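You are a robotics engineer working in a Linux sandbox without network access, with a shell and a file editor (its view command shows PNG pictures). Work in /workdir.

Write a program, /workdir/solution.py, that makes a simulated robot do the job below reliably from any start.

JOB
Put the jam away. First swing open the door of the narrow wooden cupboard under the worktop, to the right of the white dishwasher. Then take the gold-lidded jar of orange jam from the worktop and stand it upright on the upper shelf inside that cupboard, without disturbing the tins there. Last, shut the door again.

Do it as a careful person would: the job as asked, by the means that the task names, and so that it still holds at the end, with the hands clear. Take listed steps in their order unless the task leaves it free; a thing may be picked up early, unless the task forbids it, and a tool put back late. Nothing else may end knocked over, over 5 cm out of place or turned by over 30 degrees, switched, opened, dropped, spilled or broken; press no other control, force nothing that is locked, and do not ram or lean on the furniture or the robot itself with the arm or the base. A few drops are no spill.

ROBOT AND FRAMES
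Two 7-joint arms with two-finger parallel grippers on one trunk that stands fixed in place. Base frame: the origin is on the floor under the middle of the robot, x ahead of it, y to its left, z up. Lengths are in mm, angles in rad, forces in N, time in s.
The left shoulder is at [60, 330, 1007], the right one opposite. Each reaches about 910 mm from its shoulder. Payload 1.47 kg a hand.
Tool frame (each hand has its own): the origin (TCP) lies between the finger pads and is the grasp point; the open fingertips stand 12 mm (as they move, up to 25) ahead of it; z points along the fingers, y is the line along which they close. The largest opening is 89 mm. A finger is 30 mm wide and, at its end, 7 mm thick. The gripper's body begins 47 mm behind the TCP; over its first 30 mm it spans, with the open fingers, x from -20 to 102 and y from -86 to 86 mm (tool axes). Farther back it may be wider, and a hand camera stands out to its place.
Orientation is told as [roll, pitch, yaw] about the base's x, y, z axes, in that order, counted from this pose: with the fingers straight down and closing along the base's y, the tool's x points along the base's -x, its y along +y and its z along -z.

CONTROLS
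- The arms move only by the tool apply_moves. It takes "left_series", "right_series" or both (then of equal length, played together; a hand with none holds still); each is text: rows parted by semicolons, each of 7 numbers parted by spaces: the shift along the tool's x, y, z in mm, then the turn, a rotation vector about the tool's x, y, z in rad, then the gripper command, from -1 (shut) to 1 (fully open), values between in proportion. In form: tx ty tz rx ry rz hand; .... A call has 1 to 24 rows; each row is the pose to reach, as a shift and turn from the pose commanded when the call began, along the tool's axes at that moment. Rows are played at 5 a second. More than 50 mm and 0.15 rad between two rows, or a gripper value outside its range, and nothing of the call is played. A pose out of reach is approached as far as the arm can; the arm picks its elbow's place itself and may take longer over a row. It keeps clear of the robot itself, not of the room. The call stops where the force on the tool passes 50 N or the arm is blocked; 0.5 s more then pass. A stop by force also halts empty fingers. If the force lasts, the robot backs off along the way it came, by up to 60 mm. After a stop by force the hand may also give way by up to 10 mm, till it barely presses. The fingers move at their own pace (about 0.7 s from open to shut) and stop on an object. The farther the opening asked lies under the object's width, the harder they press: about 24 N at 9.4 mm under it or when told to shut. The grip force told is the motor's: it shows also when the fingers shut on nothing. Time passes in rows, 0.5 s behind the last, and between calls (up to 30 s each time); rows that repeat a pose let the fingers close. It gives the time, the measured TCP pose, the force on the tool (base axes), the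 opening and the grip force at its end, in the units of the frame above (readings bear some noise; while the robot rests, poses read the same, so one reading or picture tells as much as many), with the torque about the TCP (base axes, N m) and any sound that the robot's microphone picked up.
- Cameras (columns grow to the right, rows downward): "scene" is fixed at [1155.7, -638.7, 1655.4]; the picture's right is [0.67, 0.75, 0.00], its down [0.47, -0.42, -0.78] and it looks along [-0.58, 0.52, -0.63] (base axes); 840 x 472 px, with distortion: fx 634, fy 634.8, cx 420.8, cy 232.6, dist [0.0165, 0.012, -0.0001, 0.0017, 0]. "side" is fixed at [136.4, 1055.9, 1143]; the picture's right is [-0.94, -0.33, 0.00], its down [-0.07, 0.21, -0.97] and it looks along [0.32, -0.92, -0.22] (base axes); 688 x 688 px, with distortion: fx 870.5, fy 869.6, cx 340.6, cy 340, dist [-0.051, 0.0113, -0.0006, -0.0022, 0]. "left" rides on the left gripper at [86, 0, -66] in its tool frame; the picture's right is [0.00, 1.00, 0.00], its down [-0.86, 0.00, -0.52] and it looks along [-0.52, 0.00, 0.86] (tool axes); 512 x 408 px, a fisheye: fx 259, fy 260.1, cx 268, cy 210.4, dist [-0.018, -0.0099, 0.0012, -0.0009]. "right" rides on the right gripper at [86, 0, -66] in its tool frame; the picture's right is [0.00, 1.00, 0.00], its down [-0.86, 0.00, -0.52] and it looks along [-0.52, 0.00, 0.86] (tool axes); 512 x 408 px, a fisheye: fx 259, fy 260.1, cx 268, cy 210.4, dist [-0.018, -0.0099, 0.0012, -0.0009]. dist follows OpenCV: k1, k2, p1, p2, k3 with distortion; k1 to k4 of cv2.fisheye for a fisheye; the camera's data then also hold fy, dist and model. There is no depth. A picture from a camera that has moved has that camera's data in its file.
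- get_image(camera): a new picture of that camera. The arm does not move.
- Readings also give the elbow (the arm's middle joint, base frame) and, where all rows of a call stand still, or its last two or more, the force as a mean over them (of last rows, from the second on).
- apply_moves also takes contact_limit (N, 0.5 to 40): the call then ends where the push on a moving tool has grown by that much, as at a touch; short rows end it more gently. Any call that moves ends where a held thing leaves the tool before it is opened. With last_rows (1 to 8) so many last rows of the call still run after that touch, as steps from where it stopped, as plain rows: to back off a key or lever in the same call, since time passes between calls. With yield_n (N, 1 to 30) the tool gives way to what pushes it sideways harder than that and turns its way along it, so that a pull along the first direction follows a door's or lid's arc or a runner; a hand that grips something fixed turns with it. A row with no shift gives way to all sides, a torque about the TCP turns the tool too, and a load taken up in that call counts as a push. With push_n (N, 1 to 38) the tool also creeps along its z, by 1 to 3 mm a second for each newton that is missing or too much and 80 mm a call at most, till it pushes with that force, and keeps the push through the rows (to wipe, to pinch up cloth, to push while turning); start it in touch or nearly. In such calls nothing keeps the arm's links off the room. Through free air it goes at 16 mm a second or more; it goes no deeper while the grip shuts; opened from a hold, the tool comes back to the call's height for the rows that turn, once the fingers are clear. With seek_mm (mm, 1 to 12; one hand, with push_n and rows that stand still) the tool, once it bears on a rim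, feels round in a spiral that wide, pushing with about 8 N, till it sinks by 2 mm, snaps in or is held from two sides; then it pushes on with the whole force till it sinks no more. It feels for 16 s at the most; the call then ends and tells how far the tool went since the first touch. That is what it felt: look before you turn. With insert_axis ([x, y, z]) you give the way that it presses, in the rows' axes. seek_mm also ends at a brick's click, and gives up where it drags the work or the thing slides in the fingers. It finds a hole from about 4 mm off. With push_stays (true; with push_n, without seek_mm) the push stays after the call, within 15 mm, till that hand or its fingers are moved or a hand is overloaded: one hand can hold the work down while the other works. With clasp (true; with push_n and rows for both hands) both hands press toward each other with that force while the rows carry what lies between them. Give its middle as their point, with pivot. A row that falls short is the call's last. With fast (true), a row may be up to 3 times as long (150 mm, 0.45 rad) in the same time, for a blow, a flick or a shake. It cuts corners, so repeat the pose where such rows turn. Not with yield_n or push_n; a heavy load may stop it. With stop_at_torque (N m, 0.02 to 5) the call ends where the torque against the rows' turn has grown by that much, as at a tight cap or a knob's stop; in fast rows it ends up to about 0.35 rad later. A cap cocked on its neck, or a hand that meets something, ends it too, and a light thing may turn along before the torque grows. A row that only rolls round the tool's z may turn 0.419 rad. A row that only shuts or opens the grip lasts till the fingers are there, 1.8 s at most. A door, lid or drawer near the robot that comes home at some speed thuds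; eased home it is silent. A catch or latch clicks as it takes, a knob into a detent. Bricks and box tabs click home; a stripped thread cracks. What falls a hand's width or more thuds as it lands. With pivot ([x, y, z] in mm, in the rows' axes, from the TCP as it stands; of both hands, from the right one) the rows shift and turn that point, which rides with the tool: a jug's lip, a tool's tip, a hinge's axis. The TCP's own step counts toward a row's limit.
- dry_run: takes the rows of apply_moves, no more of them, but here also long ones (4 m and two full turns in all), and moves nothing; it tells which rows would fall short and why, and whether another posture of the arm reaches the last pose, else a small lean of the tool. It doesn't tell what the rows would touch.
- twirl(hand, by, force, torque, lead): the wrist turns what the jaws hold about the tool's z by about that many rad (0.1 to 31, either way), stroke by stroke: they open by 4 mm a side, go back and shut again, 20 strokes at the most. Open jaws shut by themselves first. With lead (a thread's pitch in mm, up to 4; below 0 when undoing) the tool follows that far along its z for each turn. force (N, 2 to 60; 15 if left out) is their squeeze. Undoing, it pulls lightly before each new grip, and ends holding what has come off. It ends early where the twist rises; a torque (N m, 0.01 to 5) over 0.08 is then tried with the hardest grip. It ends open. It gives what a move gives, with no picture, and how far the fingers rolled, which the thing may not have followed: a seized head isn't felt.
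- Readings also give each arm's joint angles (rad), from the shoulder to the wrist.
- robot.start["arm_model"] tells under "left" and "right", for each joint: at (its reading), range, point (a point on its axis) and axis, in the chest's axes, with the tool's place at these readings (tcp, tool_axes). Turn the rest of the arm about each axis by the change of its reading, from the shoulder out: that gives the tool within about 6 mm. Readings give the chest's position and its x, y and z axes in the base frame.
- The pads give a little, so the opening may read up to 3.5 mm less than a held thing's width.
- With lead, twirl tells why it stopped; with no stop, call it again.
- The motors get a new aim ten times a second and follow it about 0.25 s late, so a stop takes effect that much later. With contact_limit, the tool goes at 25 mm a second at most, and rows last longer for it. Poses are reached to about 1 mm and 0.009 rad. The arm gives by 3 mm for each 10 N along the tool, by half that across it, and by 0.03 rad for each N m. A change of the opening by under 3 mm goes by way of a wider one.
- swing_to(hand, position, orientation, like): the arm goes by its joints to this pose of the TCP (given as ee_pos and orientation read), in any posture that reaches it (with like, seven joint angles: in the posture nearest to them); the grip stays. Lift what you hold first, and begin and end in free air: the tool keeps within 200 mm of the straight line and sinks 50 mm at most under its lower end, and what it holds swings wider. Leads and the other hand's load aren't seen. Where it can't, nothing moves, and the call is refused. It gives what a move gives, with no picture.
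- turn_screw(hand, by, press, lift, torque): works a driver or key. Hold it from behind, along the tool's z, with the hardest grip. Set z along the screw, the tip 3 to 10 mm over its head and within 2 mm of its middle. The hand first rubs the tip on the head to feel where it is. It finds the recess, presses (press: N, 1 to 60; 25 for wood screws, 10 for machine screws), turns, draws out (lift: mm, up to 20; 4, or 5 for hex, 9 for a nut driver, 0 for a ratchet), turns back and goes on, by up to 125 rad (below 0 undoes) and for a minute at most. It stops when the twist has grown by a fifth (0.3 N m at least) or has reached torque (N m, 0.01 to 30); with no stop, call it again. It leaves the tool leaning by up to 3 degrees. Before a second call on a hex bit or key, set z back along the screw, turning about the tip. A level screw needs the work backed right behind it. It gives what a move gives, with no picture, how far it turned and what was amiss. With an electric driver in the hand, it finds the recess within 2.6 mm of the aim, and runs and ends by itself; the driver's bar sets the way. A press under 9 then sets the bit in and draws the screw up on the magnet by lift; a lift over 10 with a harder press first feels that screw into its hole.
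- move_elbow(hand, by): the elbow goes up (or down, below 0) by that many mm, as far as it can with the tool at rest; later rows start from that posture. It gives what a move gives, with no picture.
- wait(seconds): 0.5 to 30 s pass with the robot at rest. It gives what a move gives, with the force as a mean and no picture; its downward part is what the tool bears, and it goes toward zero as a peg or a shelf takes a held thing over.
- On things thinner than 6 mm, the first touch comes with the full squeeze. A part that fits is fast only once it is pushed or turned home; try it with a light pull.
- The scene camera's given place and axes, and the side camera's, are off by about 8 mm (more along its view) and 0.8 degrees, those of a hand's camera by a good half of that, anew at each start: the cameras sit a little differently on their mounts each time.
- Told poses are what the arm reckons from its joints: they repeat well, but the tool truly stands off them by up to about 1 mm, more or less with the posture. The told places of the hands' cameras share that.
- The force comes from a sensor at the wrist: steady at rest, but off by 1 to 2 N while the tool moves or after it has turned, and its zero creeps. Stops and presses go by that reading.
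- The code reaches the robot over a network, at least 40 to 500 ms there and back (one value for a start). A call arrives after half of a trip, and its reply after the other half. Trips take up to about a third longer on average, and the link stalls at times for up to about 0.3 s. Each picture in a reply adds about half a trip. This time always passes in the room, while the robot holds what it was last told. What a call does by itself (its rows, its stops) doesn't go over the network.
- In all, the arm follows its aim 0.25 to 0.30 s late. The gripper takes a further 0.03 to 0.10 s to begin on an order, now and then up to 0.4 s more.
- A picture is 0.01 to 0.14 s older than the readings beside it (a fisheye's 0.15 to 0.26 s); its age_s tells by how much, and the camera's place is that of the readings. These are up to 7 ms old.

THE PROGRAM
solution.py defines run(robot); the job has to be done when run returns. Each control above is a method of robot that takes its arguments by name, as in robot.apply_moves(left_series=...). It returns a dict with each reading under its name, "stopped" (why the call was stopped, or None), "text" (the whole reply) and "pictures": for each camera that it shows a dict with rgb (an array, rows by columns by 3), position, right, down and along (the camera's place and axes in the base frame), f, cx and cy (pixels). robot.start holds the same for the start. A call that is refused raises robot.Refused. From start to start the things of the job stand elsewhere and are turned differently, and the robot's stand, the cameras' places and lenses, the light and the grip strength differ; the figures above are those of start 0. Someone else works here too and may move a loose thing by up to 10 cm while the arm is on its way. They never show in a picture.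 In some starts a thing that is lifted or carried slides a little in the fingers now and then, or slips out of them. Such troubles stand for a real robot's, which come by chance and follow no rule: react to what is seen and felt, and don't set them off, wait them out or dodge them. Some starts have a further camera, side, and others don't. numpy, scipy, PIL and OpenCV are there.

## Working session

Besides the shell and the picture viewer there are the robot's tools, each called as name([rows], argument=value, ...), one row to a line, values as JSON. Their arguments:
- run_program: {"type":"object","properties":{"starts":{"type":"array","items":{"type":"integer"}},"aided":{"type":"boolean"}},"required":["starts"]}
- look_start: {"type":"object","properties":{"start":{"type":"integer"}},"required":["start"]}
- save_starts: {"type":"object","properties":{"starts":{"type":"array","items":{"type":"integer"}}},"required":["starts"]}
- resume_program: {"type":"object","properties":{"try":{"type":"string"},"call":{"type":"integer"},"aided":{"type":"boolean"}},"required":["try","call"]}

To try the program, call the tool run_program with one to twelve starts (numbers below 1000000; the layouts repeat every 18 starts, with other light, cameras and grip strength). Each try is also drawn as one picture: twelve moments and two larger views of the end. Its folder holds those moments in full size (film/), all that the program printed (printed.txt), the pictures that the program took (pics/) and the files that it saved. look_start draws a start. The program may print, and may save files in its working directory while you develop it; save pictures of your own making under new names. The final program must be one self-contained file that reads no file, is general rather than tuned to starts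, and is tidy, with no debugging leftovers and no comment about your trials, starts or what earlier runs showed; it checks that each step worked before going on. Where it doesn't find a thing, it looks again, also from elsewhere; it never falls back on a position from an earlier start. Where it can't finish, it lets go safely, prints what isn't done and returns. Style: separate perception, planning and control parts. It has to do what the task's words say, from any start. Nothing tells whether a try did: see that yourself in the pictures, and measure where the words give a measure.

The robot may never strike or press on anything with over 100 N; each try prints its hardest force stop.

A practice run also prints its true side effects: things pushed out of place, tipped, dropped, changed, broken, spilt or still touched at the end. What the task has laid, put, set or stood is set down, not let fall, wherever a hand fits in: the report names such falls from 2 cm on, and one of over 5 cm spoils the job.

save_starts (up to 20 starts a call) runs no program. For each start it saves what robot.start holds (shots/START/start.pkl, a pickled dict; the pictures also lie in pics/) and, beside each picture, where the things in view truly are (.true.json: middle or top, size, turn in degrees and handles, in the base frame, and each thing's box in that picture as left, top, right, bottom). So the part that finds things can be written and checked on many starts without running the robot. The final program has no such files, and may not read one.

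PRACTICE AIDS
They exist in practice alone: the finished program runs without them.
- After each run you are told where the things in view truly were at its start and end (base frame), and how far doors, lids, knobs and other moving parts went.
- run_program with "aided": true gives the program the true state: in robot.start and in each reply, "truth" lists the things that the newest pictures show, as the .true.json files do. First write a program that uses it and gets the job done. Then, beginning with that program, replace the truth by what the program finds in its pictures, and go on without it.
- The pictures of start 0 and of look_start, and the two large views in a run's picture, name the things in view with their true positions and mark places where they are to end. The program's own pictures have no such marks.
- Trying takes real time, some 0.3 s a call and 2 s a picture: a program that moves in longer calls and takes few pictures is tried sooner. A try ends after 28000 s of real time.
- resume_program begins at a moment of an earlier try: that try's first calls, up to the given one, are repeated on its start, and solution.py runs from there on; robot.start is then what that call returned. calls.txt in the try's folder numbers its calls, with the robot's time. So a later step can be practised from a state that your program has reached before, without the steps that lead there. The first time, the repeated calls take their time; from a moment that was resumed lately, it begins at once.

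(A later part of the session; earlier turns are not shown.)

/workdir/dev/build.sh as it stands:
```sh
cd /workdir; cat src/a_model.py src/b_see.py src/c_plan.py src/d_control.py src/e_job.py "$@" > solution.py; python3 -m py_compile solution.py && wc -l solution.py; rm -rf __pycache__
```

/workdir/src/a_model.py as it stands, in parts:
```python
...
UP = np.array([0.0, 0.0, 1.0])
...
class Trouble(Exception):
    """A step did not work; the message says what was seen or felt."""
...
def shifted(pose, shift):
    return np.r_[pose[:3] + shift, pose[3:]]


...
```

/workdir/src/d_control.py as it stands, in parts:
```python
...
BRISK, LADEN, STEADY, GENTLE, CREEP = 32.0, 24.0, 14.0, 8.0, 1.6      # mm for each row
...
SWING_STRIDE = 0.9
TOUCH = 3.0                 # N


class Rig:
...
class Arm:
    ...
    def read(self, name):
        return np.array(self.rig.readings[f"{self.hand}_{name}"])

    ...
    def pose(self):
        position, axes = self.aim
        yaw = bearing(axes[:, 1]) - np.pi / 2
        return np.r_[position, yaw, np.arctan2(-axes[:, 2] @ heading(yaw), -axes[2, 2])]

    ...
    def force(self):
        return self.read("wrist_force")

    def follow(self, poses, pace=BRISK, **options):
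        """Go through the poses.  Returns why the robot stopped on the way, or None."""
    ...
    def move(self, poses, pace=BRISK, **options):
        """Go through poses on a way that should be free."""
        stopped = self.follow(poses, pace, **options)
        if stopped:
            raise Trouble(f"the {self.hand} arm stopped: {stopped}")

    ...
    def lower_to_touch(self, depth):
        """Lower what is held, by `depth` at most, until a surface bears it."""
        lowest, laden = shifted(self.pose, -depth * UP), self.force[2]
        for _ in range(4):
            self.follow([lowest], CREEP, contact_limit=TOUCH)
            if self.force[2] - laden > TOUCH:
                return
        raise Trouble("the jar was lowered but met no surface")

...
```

```bash
cd /workdir && f=runs/008_start0/log.txt; n=$(grep -n "== take_jar" $f | head -1 | cut -d: -f1); tail -n +$n $f | cut -c1-330 | head -60 | grep -v swing | sed -e 's/ q \[[^]]*\]//'
```

```text
== take_jar
-> allows True
  #48 dry_run left every row is in reach door=95.1 jar=[821.0, -144.0, 951.0],0
-> bring_arm left 0.5 [ 0.01 -0.51 -0.51  1.82 -0.24  1.77 -2.06]
-> allows True
  #53 dry_run right every row is in reach door=95.1 jar=[821.0, -144.0, 951.0],0
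-> bring_arm right 4.9 [ 1.19  0.53 -0.87  1.61 -0.75  0.63  1.48]
  #54 get_image right  door=95.1 jar=[821.0, -144.0, 951.0],0
-> find_jar Jar(foot=array([ 819.77, -146.57,  899.59]), axis=array([0., 0., 1.]))
  #55 apply r t 137.3 [733.7, -103.9, 1004.8] F [1.3, 1.8, 3.0] T [0.06, 0.51, -0.27] op 88.8 0.0    door=95.1 jar=[821.0, -144.0, 951.0],0
  #56 get_image right  door=95.1 jar=[821.0, -144.0, 951.0],0
-> find_jar Jar(foot=array([ 820.34, -146.77,  899.29]), axis=array([0., 0., 1.]))
  #57 apply r t 141.4 [766.5, -120.2, 974.3] F [1.1, 2.0, 2.6] T [0.02, 0.44, -0.28] op 88.8 0.1    door=95.1 jar=[821.0, -144.0, 951.0],0
  #58 get_image right  door=95.1 jar=[821.0, -144.0, 951.0],0
-> find_jar Jar(foot=array([ 820.59, -146.78,  899.77]), axis=array([0., 0., 1.]))
  #59 apply r t 145.6 [815.2, -144.6, 954.9] F [1.3, 2.2, 3.1] T [0.04, 0.51, -0.32] op 88.8 0.0    door=95.1 jar=[821.0, -144.0, 951.0],0
  #60 get_image right  door=95.1 jar=[821.0, -144.0, 951.0],0
-> jar_offset [0.32 0.7  1.46]
  #61 apply r t 147.7 [814.6, -143.7, 956.0] F [1.5, 2.7, 3.0] T [0.01, 0.49, -0.32] op 70.3 24.5    door=95.1 jar=[820.0, -146.0, 951.0],0
  #62 apply r t 149.7 [814.4, -144.1, 1003.4] F [1.4, 2.3, -2.7] T [0.01, 0.5, -0.34] op 70.3 24.1    door=95.1 jar=[820.0, -147.0, 999.0],0
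  #63 get_image right  door=95.1 jar=[820.0, -147.0, 999.0],0
-> jar_offset [ 0.44 -2.72  0.08]
== stand_jar
  #64 apply r t 154.5 [560.2, -10.9, 928.0] F [1.1, 1.8, -2.4] T [-0.02, 0.52, -0.26] op 70.3 23.5    door=95.1 jar=[566.0, -12.0, 924.0],0
  #65 apply r t 158.6 [633.6, -10.7, 617.3] F [1.5, 2.3, -2.6] T [-0.06, 0.53, -0.32] op 70.3 23.7    door=95.1 jar=[640.0, -12.0, 613.0],0
  #66 get_image right  door=95.1 jar=[640.0, -13.0, 613.0],0
-> jar_offset [ 0.91 -2.79  0.46]
  #67 apply r t 162.4 [754.4, -43.9, 591.8] F [0.5, 2.0, -2.4] T [-0.03, 0.49, -0.26] op 70.3 24.4    door=95.1 jar=[760.0, -46.0, 587.0],0
  #68 apply r t 165.8 [755.2, -43.2, 574.9] F [0.5, 0.6, -4.0] T [0.01, 0.03, -0.04] op 70.3 24.0  stopped in row 13 (right hand): the force on the tool changed by as much as was asked; the commanded pose now lies on the row's line, as far along as the tool got  door=95.1 jar=[761.0,
  #69 apply r t 166.8 [754.1, -44.1, 575.1] F [0.5, -0.2, -3.2] T [0.01, 0.05, -0.05] op 70.3 23.7  stopped in row 2 (right hand): the force on the tool changed by as much as was asked; the commanded pose now lies on the row's line, as far along as the tool got  door=95.1 jar=[760.0,
  #70 apply r t 168.1 [754.4, -43.2, 575.1] F [-0.2, 0.4, -2.7] T [0.02, -0.09, 0.08] op 70.3 23.5  stopped in row 3 (right hand): the force on the tool changed by as much as was asked; the commanded pose now lies on the row's line, as far along as the tool got  door=95.1 jar=[760.0,
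  #71 apply r t 169.3 [754.7, -43.3, 575.0] F [0.1, 0.4, -2.7] T [0.07, -0.03, 0.0] op 70.3 24.1  stopped in row 3 (right hand): the force on the tool changed by as much as was asked; the commanded pose now lies on the row's line, as far along as the tool got  door=95.1 jar=[761.0, -
== back_off
  #72 apply r t 174.0 [559.7, -43.6, 617.1] F [0.1, 0.2, -5.4] T [-0.01, 0.02, -0.04] op 70.3 23.6    door=95.1 jar=[565.0, -45.0, 612.0],0
  #73 apply r t 178.5 [559.8, -45.0, 882.4] F [-0.2, -0.3, -5.3] T [0.03, 0.03, 0.04] op 70.3 23.8    door=95.1 jar=[566.0, -46.0, 878.0],0
  #74 apply r t 182.8 [610.8, -65.1, 1058.1] F [-0.1, -0.4, -5.4] T [0.03, 0.0, 0.07] op 70.3 24.4    door=95.1 jar=[617.0, -66.0, 1055.0],0
  #75 apply r t 187.2 [815.6, -146.4, 1009.3] F [-0.1, 0.0, -5.1] T [0.02, 0.04, 0.02] op 70.3 23.8    door=95.1 jar=[821.0, -149.0, 1005.0],0
  #76 apply r t 192.1 [815.2, -146.4, 975.4] F [0.2, -0.1, -4.9] T [0.04, 0.09, 0.0] op 70.3 24.0    door=95.1 jar=[821.0, -149.0, 971.0],0
  #77 apply r t 195.9 [815.7, -146.4, 955.9] F [-0.1, 0.0, -2.5] T [-0.07, -0.03, 0.0] op 70.3 23.6  stopped in row 16 (right hand): the force on the tool changed by as much as was asked; the commanded pose now lies on the row's line, as far along as the tool got  door=95.1 jar=[821.
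  #78 apply r t 197.3 [815.6, -146.2, 955.9] F [0.3, -0.2, -1.7] T [-0.03, 0.05, 0.05] op 70.3 23.4  stopped in row 4 (right hand): the force on the tool changed by as much as was asked; the commanded pose now lies on the row's line, as far along as the tool got  door=95.1 jar=[821.0
  #79 apply r t 198.2 [815.7, -146.2, 956.3] F [0.3, -0.3, -0.2] T [0.02, 0.01, 0.02] op 88.8 0.0    door=95.1 jar=[821.0, -149.0, 951.0],0
  #80 apply r t 201.9 [762.0, -119.4, 1070.5] F [-0.1, -0.1, -0.2] T [0.0, -0.02, 0.01] op 88.8 0.0    door=95.1 jar=[821.0, -149.0, 951.0],0
  #81 apply r t 202.8 [762.0, -119.3, 1070.6] F [-0.2, -0.2, 0.2] T [0.03, 0.02, 0.02] op 88.8 0.0    door=95.1 jar=[821.0, -149.0, 951.0],0
Trying again: the jar was lowered but met no surface.
  #82 get_image right  door=95.1 jar=[821.0, -149.0, 951.0],0
-> find_jar Jar(foot=array([ 820.54, -151.1 ,  899.67]), axis=array([0., 0., 1.]))
== take_jar
-> allows True
  #85 dry_run right every row is in reach door=95.1 jar=[821.0, -149.0, 951.0],0
-> bring_arm right 4.5 [ 0.71  0.44 -0.27  1.53 -1.07  0.8   1.61]
  #86 get_image right  door=95.1 jar=[821.0, -149.0, 951.0],0
-> find_jar Jar(foot=array([ 820.1 , -150.56,  899.59]), axis=array([0., 0., 1.]))
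```

```bash
cd /workdir && python3 - <<'E'
p='src/d_control.py'; s=open(p).read()
old=s[s.index('        lowest, laden = shifted'):s.index('        raise Trouble("the jar was lowered')]
s=s.replace(old,'''        lowest = shifted(self.pose, -depth * UP)
        while self.pose[2] > lowest[2] + 1 and self.follow([lowest], CREEP, contact_limit=TOUCH):
            touching = self.force[2]
            self.move([shifted(self.pose, -SETTLE * UP)], CREEP)
            if self.force[2] - touching > TOUCH / 2:
                return
''')
s=s.replace('''TOUCH = 3.0                 # N
''','''TOUCH = 3.0                 # N
SETTLE = 1.5                # mm past the first touch, which hands the load over to the surface
''')
open(p,'w').write(s)
E
sh dev/build.sh dev/log.py; grep -n "69 mm" -B12 runs/008_start16/log.txt | cut -c1-260 | sed -e 's/ q \[[^]]*\]//'; grep -n "find_jar" runs/008_start16/log.txt | head -3
```

```text
1335 solution.py
61--> shelf_spots [[96.0, -315.0, -0.5, 0.5], [96.0, -315.0, -0.3, 0.3], [96.0, -315.0, 0.0, 1.3], [96.0, -315.0, 0.3, 3.7], [96.0, -260.0, -0.5, 0.5], [96.0, -260.0, -0.3, 0.3], [96.0, -260.0, 0.0, 0.0], [96.0, -260.0, 0.3, 0.3], [83.0, -315.0, -0.5, 1.4], [8
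62-== take_jar
63-  #42 swing r t 126.6 [659.0, -34.3, 1109.2] F [0.5, 0.7, -0.1] T [-0.11, 0.03, -0.08] op 88.8 0.1 dq 0.02   door=94.8 jar=[785.0, -134.0, 951.0],0
64-  #43 swing r t 129.9 [733.3, -147.8, 1069.9] F [0.5, 0.6, 0.0] T [-0.08, 0.01, -0.1] op 88.8 0.1 dq 0.01   door=94.8 jar=[785.0, -134.0, 951.0],0
65--> allows True
66-  #44 dry_run right every row is in reach door=94.8 jar=[785.0, -134.0, 951.0],0
67--> bring_arm right 5.3 [ 0.38  0.39  0.1   1.58 -1.24  0.9   1.67]
68-  #45 get_image right  door=94.8 jar=[785.0, -134.0, 951.0],0
69--> find_jar Jar(foot=array([ 783.35, -135.3 ,  899.94]), axis=array([0., 0., 1.]))
70-== back_off
71-  #46 apply r t 133.9 [733.2, -147.6, 1070.0] F [0.6, 1.0, 0.1] T [-0.1, 0.03, -0.13] op 88.8 0.0    door=94.8 jar=[785.0, -134.0, 951.0],0
72-  #47 apply r t 135.1 [733.2, -147.6, 1070.0] F [0.4, 0.6, 0.0] T [-0.08, 0.01, -0.08] op 88.8 0.0    door=94.8 jar=[785.0, -134.0, 951.0],0
73:Trying again: the jar is 69 mm from where it was last seen.
3:-> find_jar Jar(foot=array([ 816.31, -195.84,  900.12]), axis=array([0., 0., 1.]))
69:-> find_jar Jar(foot=array([ 783.35, -135.3 ,  899.94]), axis=array([0., 0., 1.]))
81:-> find_jar Jar(foot=array([ 783.53, -134.66,  899.39]), axis=array([0., 0., 1.]))
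```

run_program(starts=[18,20,25,29,30,34], aided=true)

```text
start 18: the program ran to its end; ended at 279 s after 113 calls; force stops 0; side effects: none; picture: runs/009_start18/film.png
truly, at the start (base frame, mm): end cupboard door middle [674.0, 51.0, 509.0], turned to 0.0 degrees (shut 0.0, open 108.0); apricot jam jar middle [821.0, -144.0, 951.0], turned 13.0 degrees
truly, at the end (base frame, mm): end cupboard door middle [674.0, 51.0, 509.0], turned to 0.0 degrees (shut 0.0, open 108.0); apricot jam jar middle [759.0, -45.0, 570.0], turned 28.0 degrees
truly, parts that move: end cupboard door turns from 0 (shut) to 108 (open) degrees: 0 at the start, 0 to 95.6 on the way, 0 at the end; dishwasher start button slides from 0 (shut) to 2 (open) mm: -0 at the start, -0 to -0 on the way, -0 at the end; kettle switch turns from 0 (shut) to 14 (open) degrees: 0 at the start, 0 to 0 on the way, 0 at the end; kettle lid turns from 0 (shut) to 82 (open) degrees: -0 at the start, -0 to -0 on the way, -0 at the end
Done: the jar stands on the upper shelf and the door is shut.

start 20: the program ran to its end; ended at 283 s after 111 calls; force stops 0; side effects: none; picture: runs/009_start20/film.png
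truly, at the start (base frame, mm): end cupboard door middle [624.0, 1.0, 509.0], turned to 0.0 degrees (shut 0.0, open 108.0); apricot jam jar middle [775.0, 30.0, 951.0], turned -119.0 degrees; dishwasher start button middle [607.0, 290.0, 771.0], slid to -0.0 (shut 0.0, open 2.0); lid middle [775.0, 30.0, 999.0], turned -119.0 degrees
truly, at the end (base frame, mm): end cupboard door middle [624.0, 1.0, 509.0], turned to 0.0 degrees (shut 0.0, open 108.0); apricot jam jar middle [711.0, -116.0, 570.0], turned -139.0 degrees
truly, parts that move: end cupboard door turns from 0 (shut) to 108 (open) degrees: 0 at the start, 0 to 95 on the way, 0 at the end; dishwasher start button slides from 0 (shut) to 2 (open) mm: -0 at the start, -0 to -0 on the way, -0 at the end; kettle switch turns from 0 (shut) to 14 (open) degrees: 0 at the start, 0 to 0 on the way, 0 at the end; kettle lid turns from 0 (shut) to 82 (open) degrees: -0 at the start, -0 to -0 on the way, -0 at the end
Trying again: the jar has slid 49 mm down in the fingers.
Done: the jar stands on the upper shelf and the door is shut.

start 25: the program ran to its end; ended at 349 s after 145 calls; force stops 0; side effects: none; picture: runs/009_start25/film.png
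truly, at the start (base frame, mm): end cupboard door middle [654.0, -299.0, 509.0], turned to 0.0 degrees (shut 0.0, open 108.0); apricot jam jar middle [552.0, -478.0, 951.0], turned 89.0 degrees; lid middle [552.0, -478.0, 999.0], turned 89.0 degrees; kettle switch middle [846.0, -616.0, 938.0], turned to 0.0 degrees (shut 0.0, open 14.0)
truly, at the end (base frame, mm): end cupboard door middle [654.0, -299.0, 509.0], turned to 0.0 degrees (shut 0.0, open 108.0); apricot jam jar middle [634.0, -420.0, 570.0], turned 34.0 degrees
truly, parts that move: end cupboard door turns from 0 (shut) to 108 (open) degrees: 0 at the start, 0 to 95.5 on the way, 0 at the end; kettle switch turns from 0 (shut) to 14 (open) degrees: 0 at the start, 0 to 0 on the way, 0 at the end; dishwasher start button slides from 0 (shut) to 2 (open) mm: -0 at the start, -0 to -0 on the way, -0 at the end; kettle lid turns from 0 (shut) to 82 (open) degrees: -0 at the start, -0 to -0 on the way, -0 at the end
Done: the jar stands on the upper shelf and the door is shut.

start 29: the program ran to its end; ended at 242 s after 106 calls; force stops 0; side effects: none; picture: runs/009_start29/film.png
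truly, at the start (base frame, mm): end cupboard door middle [624.0, 1.0, 509.0], turned to 0.0 degrees (shut 0.0, open 108.0); apricot jam jar middle [633.0, 6.0, 951.0], turned -75.0 degrees; lid middle [633.0, 6.0, 999.0], turned -75.0 degrees; dishwasher start button middle [607.0, 290.0, 771.0], slid to -0.0 (shut 0.0, open 2.0)
truly, at the end (base frame, mm): end cupboard door middle [624.0, 1.0, 509.0], turned to 0.0 degrees (shut 0.0, open 108.0); apricot jam jar middle [699.0, -100.0, 570.0], turned -66.0 degrees
truly, parts that move: end cupboard door turns from 0 (shut) to 108 (open) degrees: 0 at the start, 0 to 95.4 on the way, 0 at the end; dishwasher start button slides from 0 (shut) to 2 (open) mm: -0 at the start, -0 to -0 on the way, -0 at the end; kettle switch turns from 0 (shut) to 14 (open) degrees: 0 at the start, 0 to 0 on the way, 0 at the end
Done: the jar stands on the upper shelf and the door is shut.

start 30: the program ran to its end; ended at 343 s after 138 calls; force stops 0; side effects: none; picture: runs/009_start30/film.png
truly, at the start (base frame, mm): end cupboard door middle [654.0, -299.0, 509.0], turned to 0.0 degrees (shut 0.0, open 108.0); apricot jam jar middle [553.0, -416.0, 951.0], turned -13.0 degrees; lid middle [553.0, -416.0, 999.0], turned -13.0 degrees
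truly, at the end (base frame, mm): end cupboard door middle [654.0, -299.0, 509.0], turned to -0.0 degrees (shut 0.0, open 108.0); apricot jam jar middle [721.0, -388.0, 570.0], turned -23.0 degrees
truly, parts that move: end cupboard door turns from 0 (shut) to 108 (open) degrees: 0 at the start, 0 to 95.4 on the way, -0 at the end; dishwasher start button slides from 0 (shut) to 2 (open) mm: -0 at the start, -0 to -0 on the way, -0 at the end; kettle switch turns from 0 (shut) to 14 (open) degrees: 0 at the start, 0 to 0 on the way, 0 at the end
Done: the jar stands on the upper shelf and the door is shut.

start 34: the program ran to its end; ended at 253 s after 100 calls; force stops 0; side effects: none; picture: runs/009_start34/film.png
truly, at the start (base frame, mm): end cupboard door middle [724.0, 1.0, 509.0], turned to 0.0 degrees (shut 0.0, open 108.0); apricot jam jar middle [785.0, -134.0, 951.0], turned 133.0 degrees
truly, at the end (base frame, mm): end cupboard door middle [724.0, 1.0, 509.0], turned to 0.0 degrees (shut 0.0, open 108.0); apricot jam jar middle [798.0, -90.0, 570.0], turned 145.0 degrees
truly, parts that move: end cupboard door turns from 0 (shut) to 108 (open) degrees: 0 at the start, 0 to 95.1 on the way, 0 at the end; dishwasher start button slides from 0 (shut) to 2 (open) mm: -0 at the start, -0 to -0 on the way, -0 at the end; kettle switch turns from 0 (shut) to 14 (open) degrees: 0 at the start, 0 to 0 on the way, 0 at the end; kettle lid turns from 0 (shut) to 82 (open) degrees: -0 at the start, -0 to -0 on the way, -0 at the end
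Done: the jar stands on the upper shelf and the door is shut.
```

```bash
cd /workdir; f=runs/009_start20/log.txt; n=$(grep -n "has slid" $f | head -1 | cut -d: -f1); sed -n "$((n-18)),$((n+6))p" $f | sed -e 's/ q \[[^]]*\]//' -e 's/the force on the tool changed.*tool got/CONTACT/' | cut -c1-260
```

```text
  #45 get_image right  door=94.7 jar=[775.0, 30.0, 951.0],0
-> find_jar Jar(foot=array([774.57,  29.72, 898.37]), axis=array([0., 0., 1.]))
  #46 apply r t 130.3 [716.1, 43.0, 973.9] F [-0.4, 0.6, 0.4] T [-0.03, 0.04, -0.08] op 88.8 0.1    door=94.7 jar=[775.0, 30.0, 951.0],0
  #47 get_image right  door=94.7 jar=[775.0, 30.0, 951.0],0
-> find_jar Jar(foot=array([774.26,  30.  , 898.53]), axis=array([0., 0., 1.]))
  #48 apply r t 134.8 [768.6, 31.6, 953.8] F [-0.7, 0.6, 0.3] T [-0.05, -0.01, -0.07] op 88.8 0.1    door=94.7 jar=[775.0, 30.0, 951.0],0
  #49 get_image right  door=94.7 jar=[775.0, 30.0, 951.0],0
-> jar_offset [-0.56 -0.14  1.08]
  #50 apply r t 137.2 [768.6, 31.4, 954.0] F [-0.4, 0.5, 0.7] T [-0.03, 0.06, -0.08] op 69.2 22.5    door=94.7 jar=[775.0, 30.0, 951.0],0
  #51 apply r t 139.7 [768.6, 31.2, 1003.6] F [-1.1, -2.0, 2.8] T [-0.07, 0.02, -0.05] op 60.7 23.0    door=94.7 jar=[785.0, 27.0, 952.0],0
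  #52 get_image right  door=94.7 jar=[785.0, 27.0, 952.0],0
-> jar_offset [  9.9   -2.53 -49.24]
== back_off
  #53 apply r t 141.7 [768.6, 31.0, 1003.6] F [1.0, -0.5, 1.1] T [0.06, 0.02, -0.07] op 60.7 23.4  stopped in row 4 (right hand): CONTACT  door=94.7 jar=[785.0, 27.0, 952.0],0
  #54 apply r t 142.7 [768.6, 31.2, 1003.6] F [0.0, -1.3, 2.8] T [-0.04, 0.04, -0.08] op 60.7 23.0    door=94.7 jar=[785.0, 27.0, 952.0],0
  #55 apply r t 143.8 [768.2, 31.7, 1001.7] F [0.2, 0.0, 0.1] T [0.01, 0.03, 0.0] op 88.8 0.1    door=94.7 jar=[785.0, 27.0, 951.0],0
  #56 apply r t 146.9 [709.6, 45.5, 1069.7] F [0.5, -0.2, 0.2] T [0.02, 0.07, 0.01] op 88.8 0.1    door=94.7 jar=[785.0, 27.0, 951.0],0
  #57 apply r t 147.9 [709.6, 45.4, 1069.5] F [0.3, -0.1, 0.2] T [0.02, 0.05, 0.01] op 88.8 0.0    door=94.7 jar=[785.0, 27.0, 951.0],0
Trying again: the jar has slid 49 mm down in the fingers.
  #58 get_image right  door=94.7 jar=[785.0, 27.0, 951.0],0
-> find_jar Jar(foot=array([783.6 ,  26.61, 899.37]), axis=array([0., 0., 1.]))
== take_jar
  #59 swing r t 162.0 [700.0, 47.7, 1070.1] F [0.6, -0.2, 0.2] T [0.03, 0.08, 0.01] op 88.8 0.0 dq 0.00   door=94.7 jar=[785.0, 27.0, 951.0],0
  #60 swing r t 163.0 [690.7, 49.2, 1070.1] F [0.1, -0.3, 0.2] T [0.03, 0.04, 0.04] op 88.8 0.1 dq 0.01   door=94.7 jar=[785.0, 27.0, 951.0],0
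-> allows True
```

View /workdir/runs/009_start20/film.png

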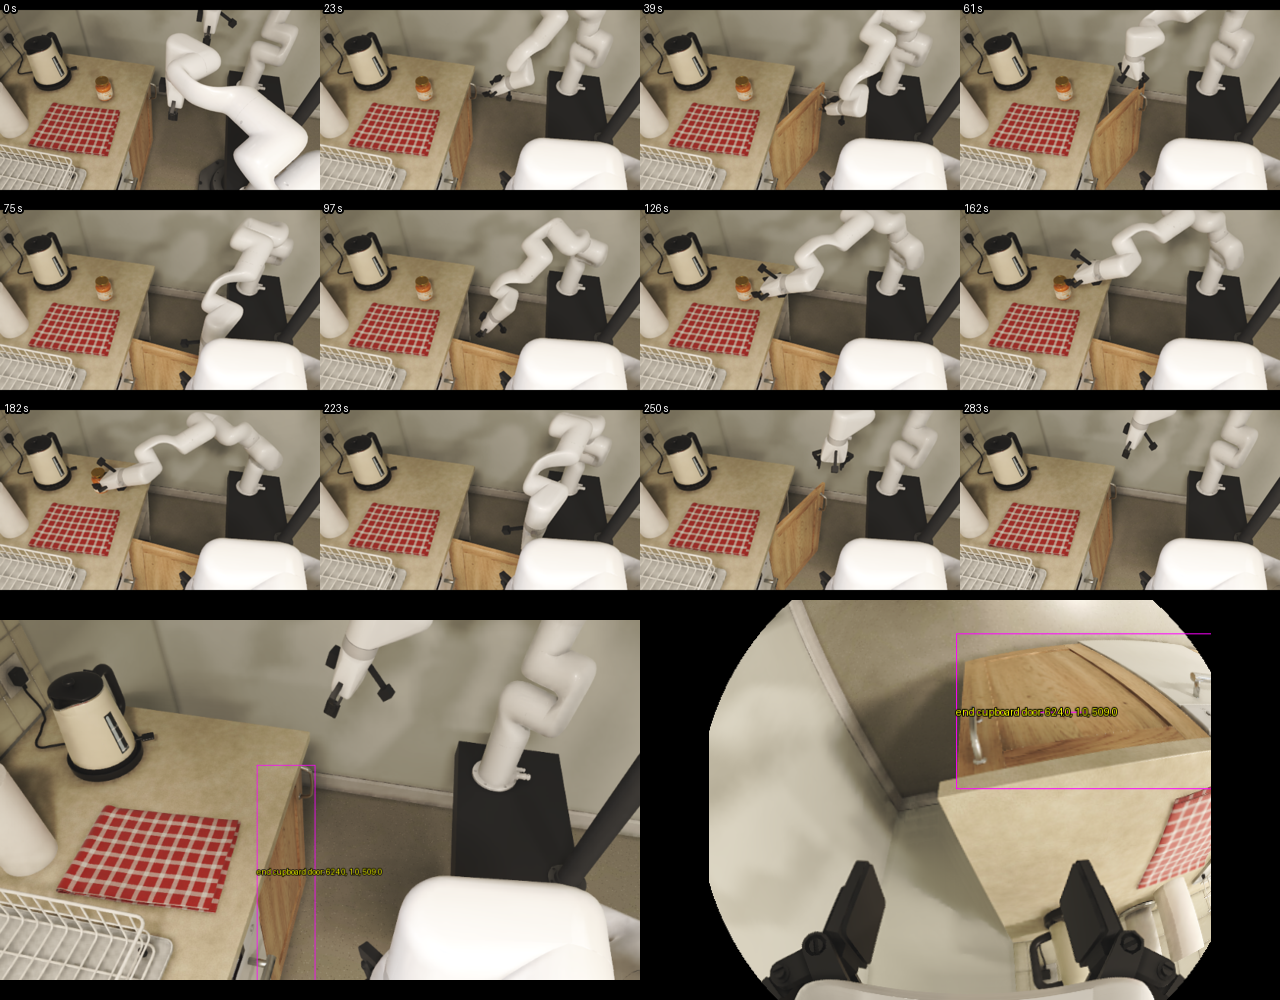

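run_program(starts=[19,21,22,23,24,26,27,28,31,32,33,35], aided=true)

```text
start 19: the program ran to its end; ended at 226 s after 97 calls; force stops 0; side effects: none; picture: runs/010_start19/film.png
truly, at the start (base frame, mm): end cupboard door middle [624.0, 1.0, 509.0], turned to 0.0 degrees (shut 0.0, open 108.0); apricot jam jar middle [682.0, -51.0, 951.0], turned -57.0 degrees; lid middle [682.0, -51.0, 999.0], turned -57.0 degrees
truly, at the end (base frame, mm): end cupboard door middle [624.0, 1.0, 509.0], turned to 0.0 degrees (shut 0.0, open 108.0); apricot jam jar middle [711.0, -89.0, 570.0], turned -73.0 degrees; top end cupboard shelf top [912.0, 2.0, 519.0], turned -90.0 degrees
truly, parts that move: end cupboard door turns from 0 (shut) to 108 (open) degrees: 0 at the start, 0 to 95.4 on the way, 0 at the end; dishwasher start button slides from 0 (shut) to 2 (open) mm: -0 at the start, -0 to -0 on the way, -0 at the end; kettle switch turns from 0 (shut) to 14 (open) degrees: 0 at the start, 0 to 0 on the way, 0 at the end; kettle lid turns from 0 (shut) to 82 (open) degrees: -0 at the start, -0 to -0 on the way, -0 at the end
Done: the jar stands on the upper shelf and the door is shut.

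start 21: the program ran to its end; ended at 225 s after 97 calls; force stops 0; side effects: none; picture: runs/010_start21/film.png
truly, at the start (base frame, mm): end cupboard door middle [624.0, 1.0, 509.0], turned to 0.0 degrees (shut 0.0, open 108.0); apricot jam jar middle [656.0, -187.0, 951.0], turned 93.0 degrees; lid middle [656.0, -187.0, 999.0], turned 93.0 degrees
truly, at the end (base frame, mm): end cupboard door middle [624.0, 1.0, 509.0], turned to 0.0 degrees (shut 0.0, open 108.0); apricot jam jar middle [711.0, -90.0, 570.0], turned 85.0 degrees; top end cupboard shelf top [912.0, 2.0, 519.0], turned -90.0 degrees
truly, parts that move: end cupboard door turns from 0 (shut) to 108 (open) degrees: 0 at the start, 0 to 95.2 on the way, 0 at the end; dishwasher start button slides from 0 (shut) to 2 (open) mm: -0 at the start, -0 to -0 on the way, -0 at the end; kettle switch turns from 0 (shut) to 14 (open) degrees: 0 at the start, 0 to 0 on the way, 0 at the end
Done: the jar stands on the upper shelf and the door is shut.

start 22: the program ran to its end; ended at 276 s after 116 calls; force stops 0; side effects: none; picture: runs/010_start22/film.png
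truly, at the start (base frame, mm): end cupboard door middle [513.0, -87.0, 509.0], turned to 0.0 degrees (shut 0.0, open 108.0); apricot jam jar middle [632.0, -199.0, 951.0], turned -107.0 degrees; lid middle [632.0, -199.0, 999.0], turned -107.0 degrees
truly, at the end (base frame, mm): end cupboard door middle [513.0, -87.0, 509.0], turned to -0.0 degrees (shut 0.0, open 108.0); apricot jam jar middle [499.0, -220.0, 570.0], turned -139.0 degrees
truly, parts that move: end cupboard door turns from 0 (shut) to 108 (open) degrees: 0 at the start, 0 to 95.6 on the way, -0 at the end; kettle switch turns from 0 (shut) to 14 (open) degrees: 0 at the start, 0 to 0 on the way, 0 at the end; dishwasher start button slides from 0 (shut) to 2 (open) mm: -0 at the start, -0 to -0 on the way, -0 at the end; kettle lid turns from 0 (shut) to 82 (open) degrees: -0 at the start, -0 to -0 on the way, -0 at the end
Trying again: the jar is 54 mm from where it was last seen.
Done: the jar stands on the upper shelf and the door is shut.

start 23: the program ran to its end; ended at 267 s after 100 calls; force stops 0; side effects: none; picture: runs/010_start23/film.png
truly, at the start (base frame, mm): end cupboard door middle [513.0, -87.0, 509.0], turned to 0.0 degrees (shut 0.0, open 108.0); apricot jam jar middle [631.0, -187.0, 951.0], turned -66.0 degrees; lid middle [631.0, -187.0, 999.0], turned -66.0 degrees
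truly, at the end (base frame, mm): end cupboard door middle [513.0, -87.0, 509.0], turned to 0.0 degrees (shut 0.0, open 108.0); apricot jam jar middle [512.0, -219.0, 570.0], turned -60.0 degrees
truly, parts that move: end cupboard door turns from 0 (shut) to 108 (open) degrees: 0 at the start, 0 to 95.7 on the way, 0 at the end; kettle switch turns from 0 (shut) to 14 (open) degrees: 0 at the start, 0 to 0 on the way, 0 at the end; dishwasher start button slides from 0 (shut) to 2 (open) mm: -0 at the start, -0 to -0 on the way, -0 at the end; kettle lid turns from 0 (shut) to 82 (open) degrees: -0 at the start, -0 to -0 on the way, -0 at the end
Done: the jar stands on the upper shelf and the door is shut.

start 24: the program ran to its end; ended at 251 s after 97 calls; force stops 0; side effects: none; picture: runs/010_start24/film.png
truly, at the start (base frame, mm): end cupboard door middle [624.0, 1.0, 509.0], turned to 0.0 degrees (shut 0.0, open 108.0); apricot jam jar middle [719.0, -103.0, 951.0], turned -55.0 degrees; lid middle [719.0, -103.0, 999.0], turned -55.0 degrees
truly, at the end (base frame, mm): end cupboard door middle [624.0, 1.0, 509.0], turned to 0.0 degrees (shut 0.0, open 108.0); apricot jam jar middle [711.0, -90.0, 570.0], turned -63.0 degrees; top end cupboard shelf top [912.0, 2.0, 519.0], turned -90.0 degrees
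truly, parts that move: end cupboard door turns from 0 (shut) to 108 (open) degrees: 0 at the start, 0 to 94.9 on the way, 0 at the end; dishwasher start button slides from 0 (shut) to 2 (open) mm: -0 at the start, -0 to -0 on the way, -0 at the end; kettle switch turns from 0 (shut) to 14 (open) degrees: 0 at the start, 0 to 0 on the way, 0 at the end; kettle lid turns from 0 (shut) to 82 (open) degrees: -0 at the start, -0 to -0 on the way, -0 at the end
Done: the jar stands on the upper shelf and the door is shut.

start 26: the program ran to its end; ended at 258 s after 111 calls; force stops 0; side effects: none; picture: runs/010_start26/film.png
truly, at the start (base frame, mm): end cupboard door middle [513.0, -16.0, 509.0], turned to 0.0 degrees (shut 0.0, open 108.0); apricot jam jar middle [511.0, -239.0, 951.0], turned 2.0 degrees; lid middle [511.0, -239.0, 999.0], turned 2.0 degrees
truly, at the end (base frame, mm): end cupboard door middle [513.0, -16.0, 509.0], turned to -0.0 degrees (shut 0.0, open 108.0); apricot jam jar middle [549.0, -101.0, 570.0], turned 0.0 degrees
truly, parts that move: end cupboard door turns from 0 (shut) to 108 (open) degrees: 0 at the start, 0 to 95.7 on the way, -0 at the end; kettle switch turns from 0 (shut) to 14 (open) degrees: 0 at the start, 0 to 0 on the way, 0 at the end; kettle lid turns from 0 (shut) to 82 (open) degrees: -0 at the start, -0 to -0 on the way, -0 at the end; dishwasher start button slides from 0 (shut) to 2 (open) mm: -0 at the start, -0 to -0 on the way, -0 at the end
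Done: the jar stands on the upper shelf and the door is shut.

start 27: the program ran to its end; ended at 276 s after 112 calls; force stops 0; side effects: none; picture: runs/010_start27/film.png
truly, at the start (base frame, mm): end cupboard door middle [624.0, 1.0, 509.0], turned to 0.0 degrees (shut 0.0, open 108.0); apricot jam jar middle [630.0, -136.0, 951.0], turned -108.0 degrees; lid middle [630.0, -136.0, 999.0], turned -108.0 degrees
truly, at the end (base frame, mm): end cupboard door middle [624.0, 1.0, 509.0], turned to -0.0 degrees (shut 0.0, open 108.0); apricot jam jar middle [710.0, -100.0, 570.0], turned -87.0 degrees
truly, parts that move: end cupboard door turns from 0 (shut) to 108 (open) degrees: 0 at the start, 0 to 95.2 on the way, -0 at the end; dishwasher start button slides from 0 (shut) to 2 (open) mm: -0 at the start, -0 to -0 on the way, -0 at the end; kettle switch turns from 0 (shut) to 14 (open) degrees: 0 at the start, 0 to 0 on the way, 0 at the end
Done: the jar stands on the upper shelf and the door is shut.

start 28: the program ran to its end; ended at 239 s after 103 calls; force stops 0; side effects: none; picture: runs/010_start28/film.png
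truly, at the start (base frame, mm): end cupboard door middle [674.0, 51.0, 509.0], turned to 0.0 degrees (shut 0.0, open 108.0); apricot jam jar middle [777.0, -69.0, 951.0], turned -39.0 degrees
truly, at the end (base frame, mm): end cupboard door middle [674.0, 51.0, 509.0], turned to 0.0 degrees (shut 0.0, open 108.0); apricot jam jar middle [763.0, 15.0, 570.0], turned -30.0 degrees
truly, parts that move: end cupboard door turns from 0 (shut) to 108 (open) degrees: 0 at the start, 0 to 95.3 on the way, 0 at the end; light switch rocker turns from -7 (shut) to 7 (open) degrees: 7 at the start, 7 to 7 on the way, 7 at the end; dishwasher start button slides from 0 (shut) to 2 (open) mm: -0 at the start, -0 to -0 on the way, -0 at the end; kettle switch turns from 0 (shut) to 14 (open) degrees: 0 at the start, 0 to 0 on the way, 0 at the end; kettle lid turns from 0 (shut) to 82 (open) degrees: -0 at the start, -0 to -0 on the way, -0 at the end
Done: the jar stands on the upper shelf and the door is shut.

start 31: the program ran to its end; ended at 230 s after 100 calls; force stops 0; side effects: none; picture: runs/010_start31/film.png
truly, at the start (base frame, mm): end cupboard door middle [724.0, 1.0, 509.0], turned to 0.0 degrees (shut 0.0, open 108.0); apricot jam jar middle [783.0, -115.0, 951.0], turned 106.0 degrees; lid middle [783.0, -115.0, 999.0], turned 106.0 degrees
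truly, at the end (base frame, mm): end cupboard door middle [724.0, 1.0, 509.0], turned to -0.0 degrees (shut 0.0, open 108.0); apricot jam jar middle [800.0, -89.0, 570.0], turned 114.0 degrees
truly, parts that move: end cupboard door turns from 0 (shut) to 108 (open) degrees: 0 at the start, 0 to 95.2 on the way, -0 at the end; dishwasher start button slides from 0 (shut) to 2 (open) mm: -0 at the start, -0 to -0 on the way, -0 at the end; kettle switch turns from 0 (shut) to 14 (open) degrees: 0 at the start, 0 to 0 on the way, 0 at the end; kettle lid turns from 0 (shut) to 82 (open) degrees: -0 at the start, -0 to -0 on the way, -0 at the end
Done: the jar stands on the upper shelf and the door is shut.

start 32: the program ran to its end; ended at 264 s after 115 calls; force stops 0; side effects: none; picture: runs/010_start32/film.png
truly, at the start (base frame, mm): end cupboard door middle [477.0, -122.0, 509.0], turned to 0.0 degrees (shut 0.0, open 108.0); apricot jam jar middle [457.0, -322.0, 951.0], turned -137.0 degrees; lid middle [457.0, -322.0, 999.0], turned -137.0 degrees; kettle switch middle [669.0, -439.0, 938.0], turned to 0.0 degrees (shut 0.0, open 14.0); kettle lid middle [774.0, -471.0, 1115.0], turned to -0.0 degrees (shut 0.0, open 82.0); kettle middle [754.0, -490.0, 1014.0], turned -135.0 degrees
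truly, at the end (base frame, mm): end cupboard door middle [477.0, -122.0, 509.0], turned to -0.0 degrees (shut 0.0, open 108.0); apricot jam jar middle [515.0, -208.0, 570.0], turned -118.0 degrees
truly, parts that move: end cupboard door turns from 0 (shut) to 108 (open) degrees: 0 at the start, 0 to 97.3 on the way, -0 at the end; kettle switch turns from 0 (shut) to 14 (open) degrees: 0 at the start, 0 to 0 on the way, 0 at the end; kettle lid turns from 0 (shut) to 82 (open) degrees: -0 at the start, -0 to -0 on the way, -0 at the end; dishwasher start button slides from 0 (shut) to 2 (open) mm: -0 at the start, -0 to -0 on the way, -0 at the end
Trying again: the door stands at 97 degrees, not 95.
Done: the jar stands on the upper shelf and the door is shut.

start 33: the program ran to its end; ended at 246 s after 102 calls; force stops 0; side effects: none; picture: runs/010_start33/film.png
truly, at the start (base frame, mm): end cupboard door middle [513.0, -157.0, 509.0], turned to 0.0 degrees (shut 0.0, open 108.0); apricot jam jar middle [455.0, -378.0, 951.0], turned 140.0 degrees; lid middle [455.0, -378.0, 999.0], turned 140.0 degrees; kettle switch middle [704.0, -474.0, 938.0], turned to 0.0 degrees (shut 0.0, open 14.0)
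truly, at the end (base frame, mm): end cupboard door middle [513.0, -157.0, 509.0], turned to 0.0 degrees (shut 0.0, open 108.0); apricot jam jar middle [497.0, -297.0, 570.0], turned 168.0 degrees
truly, parts that move: end cupboard door turns from 0 (shut) to 108 (open) degrees: 0 at the start, 0 to 95.3 on the way, 0 at the end; kettle switch turns from 0 (shut) to 14 (open) degrees: 0 at the start, 0 to 0 on the way, 0 at the end; dishwasher start button slides from 0 (shut) to 2 (open) mm: -0 at the start, -0 to -0 on the way, -0 at the end; kettle lid turns from 0 (shut) to 82 (open) degrees: -0 at the start, -0 to -0 on the way, -0 at the end
Done: the jar stands on the upper shelf and the door is shut.

start 35: the program ran to its end; ended at 241 s after 107 calls; force stops 0; side effects: none; picture: runs/010_start35/film.png
truly, at the start (base frame, mm): end cupboard door middle [513.0, -87.0, 509.0], turned to 0.0 degrees (shut 0.0, open 108.0); apricot jam jar middle [627.0, -233.0, 951.0], turned 156.0 degrees; lid middle [627.0, -233.0, 999.0], turned 156.0 degrees
truly, at the end (base frame, mm): end cupboard door middle [513.0, -87.0, 509.0], turned to -0.0 degrees (shut 0.0, open 108.0); apricot jam jar middle [492.0, -213.0, 570.0], turned 159.0 degrees
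truly, parts that move: end cupboard door turns from 0 (shut) to 108 (open) degrees: 0 at the start, 0 to 95.6 on the way, -0 at the end; kettle switch turns from 0 (shut) to 14 (open) degrees: 0 at the start, 0 to 0 on the way, 0 at the end; dishwasher start button slides from 0 (shut) to 2 (open) mm: -0 at the start, -0 to -0 on the way, -0 at the end; kettle lid turns from 0 (shut) to 82 (open) degrees: -0 at the start, -0 to -0 on the way, -0 at the end
Done: the jar stands on the upper shelf and the door is shut.
```

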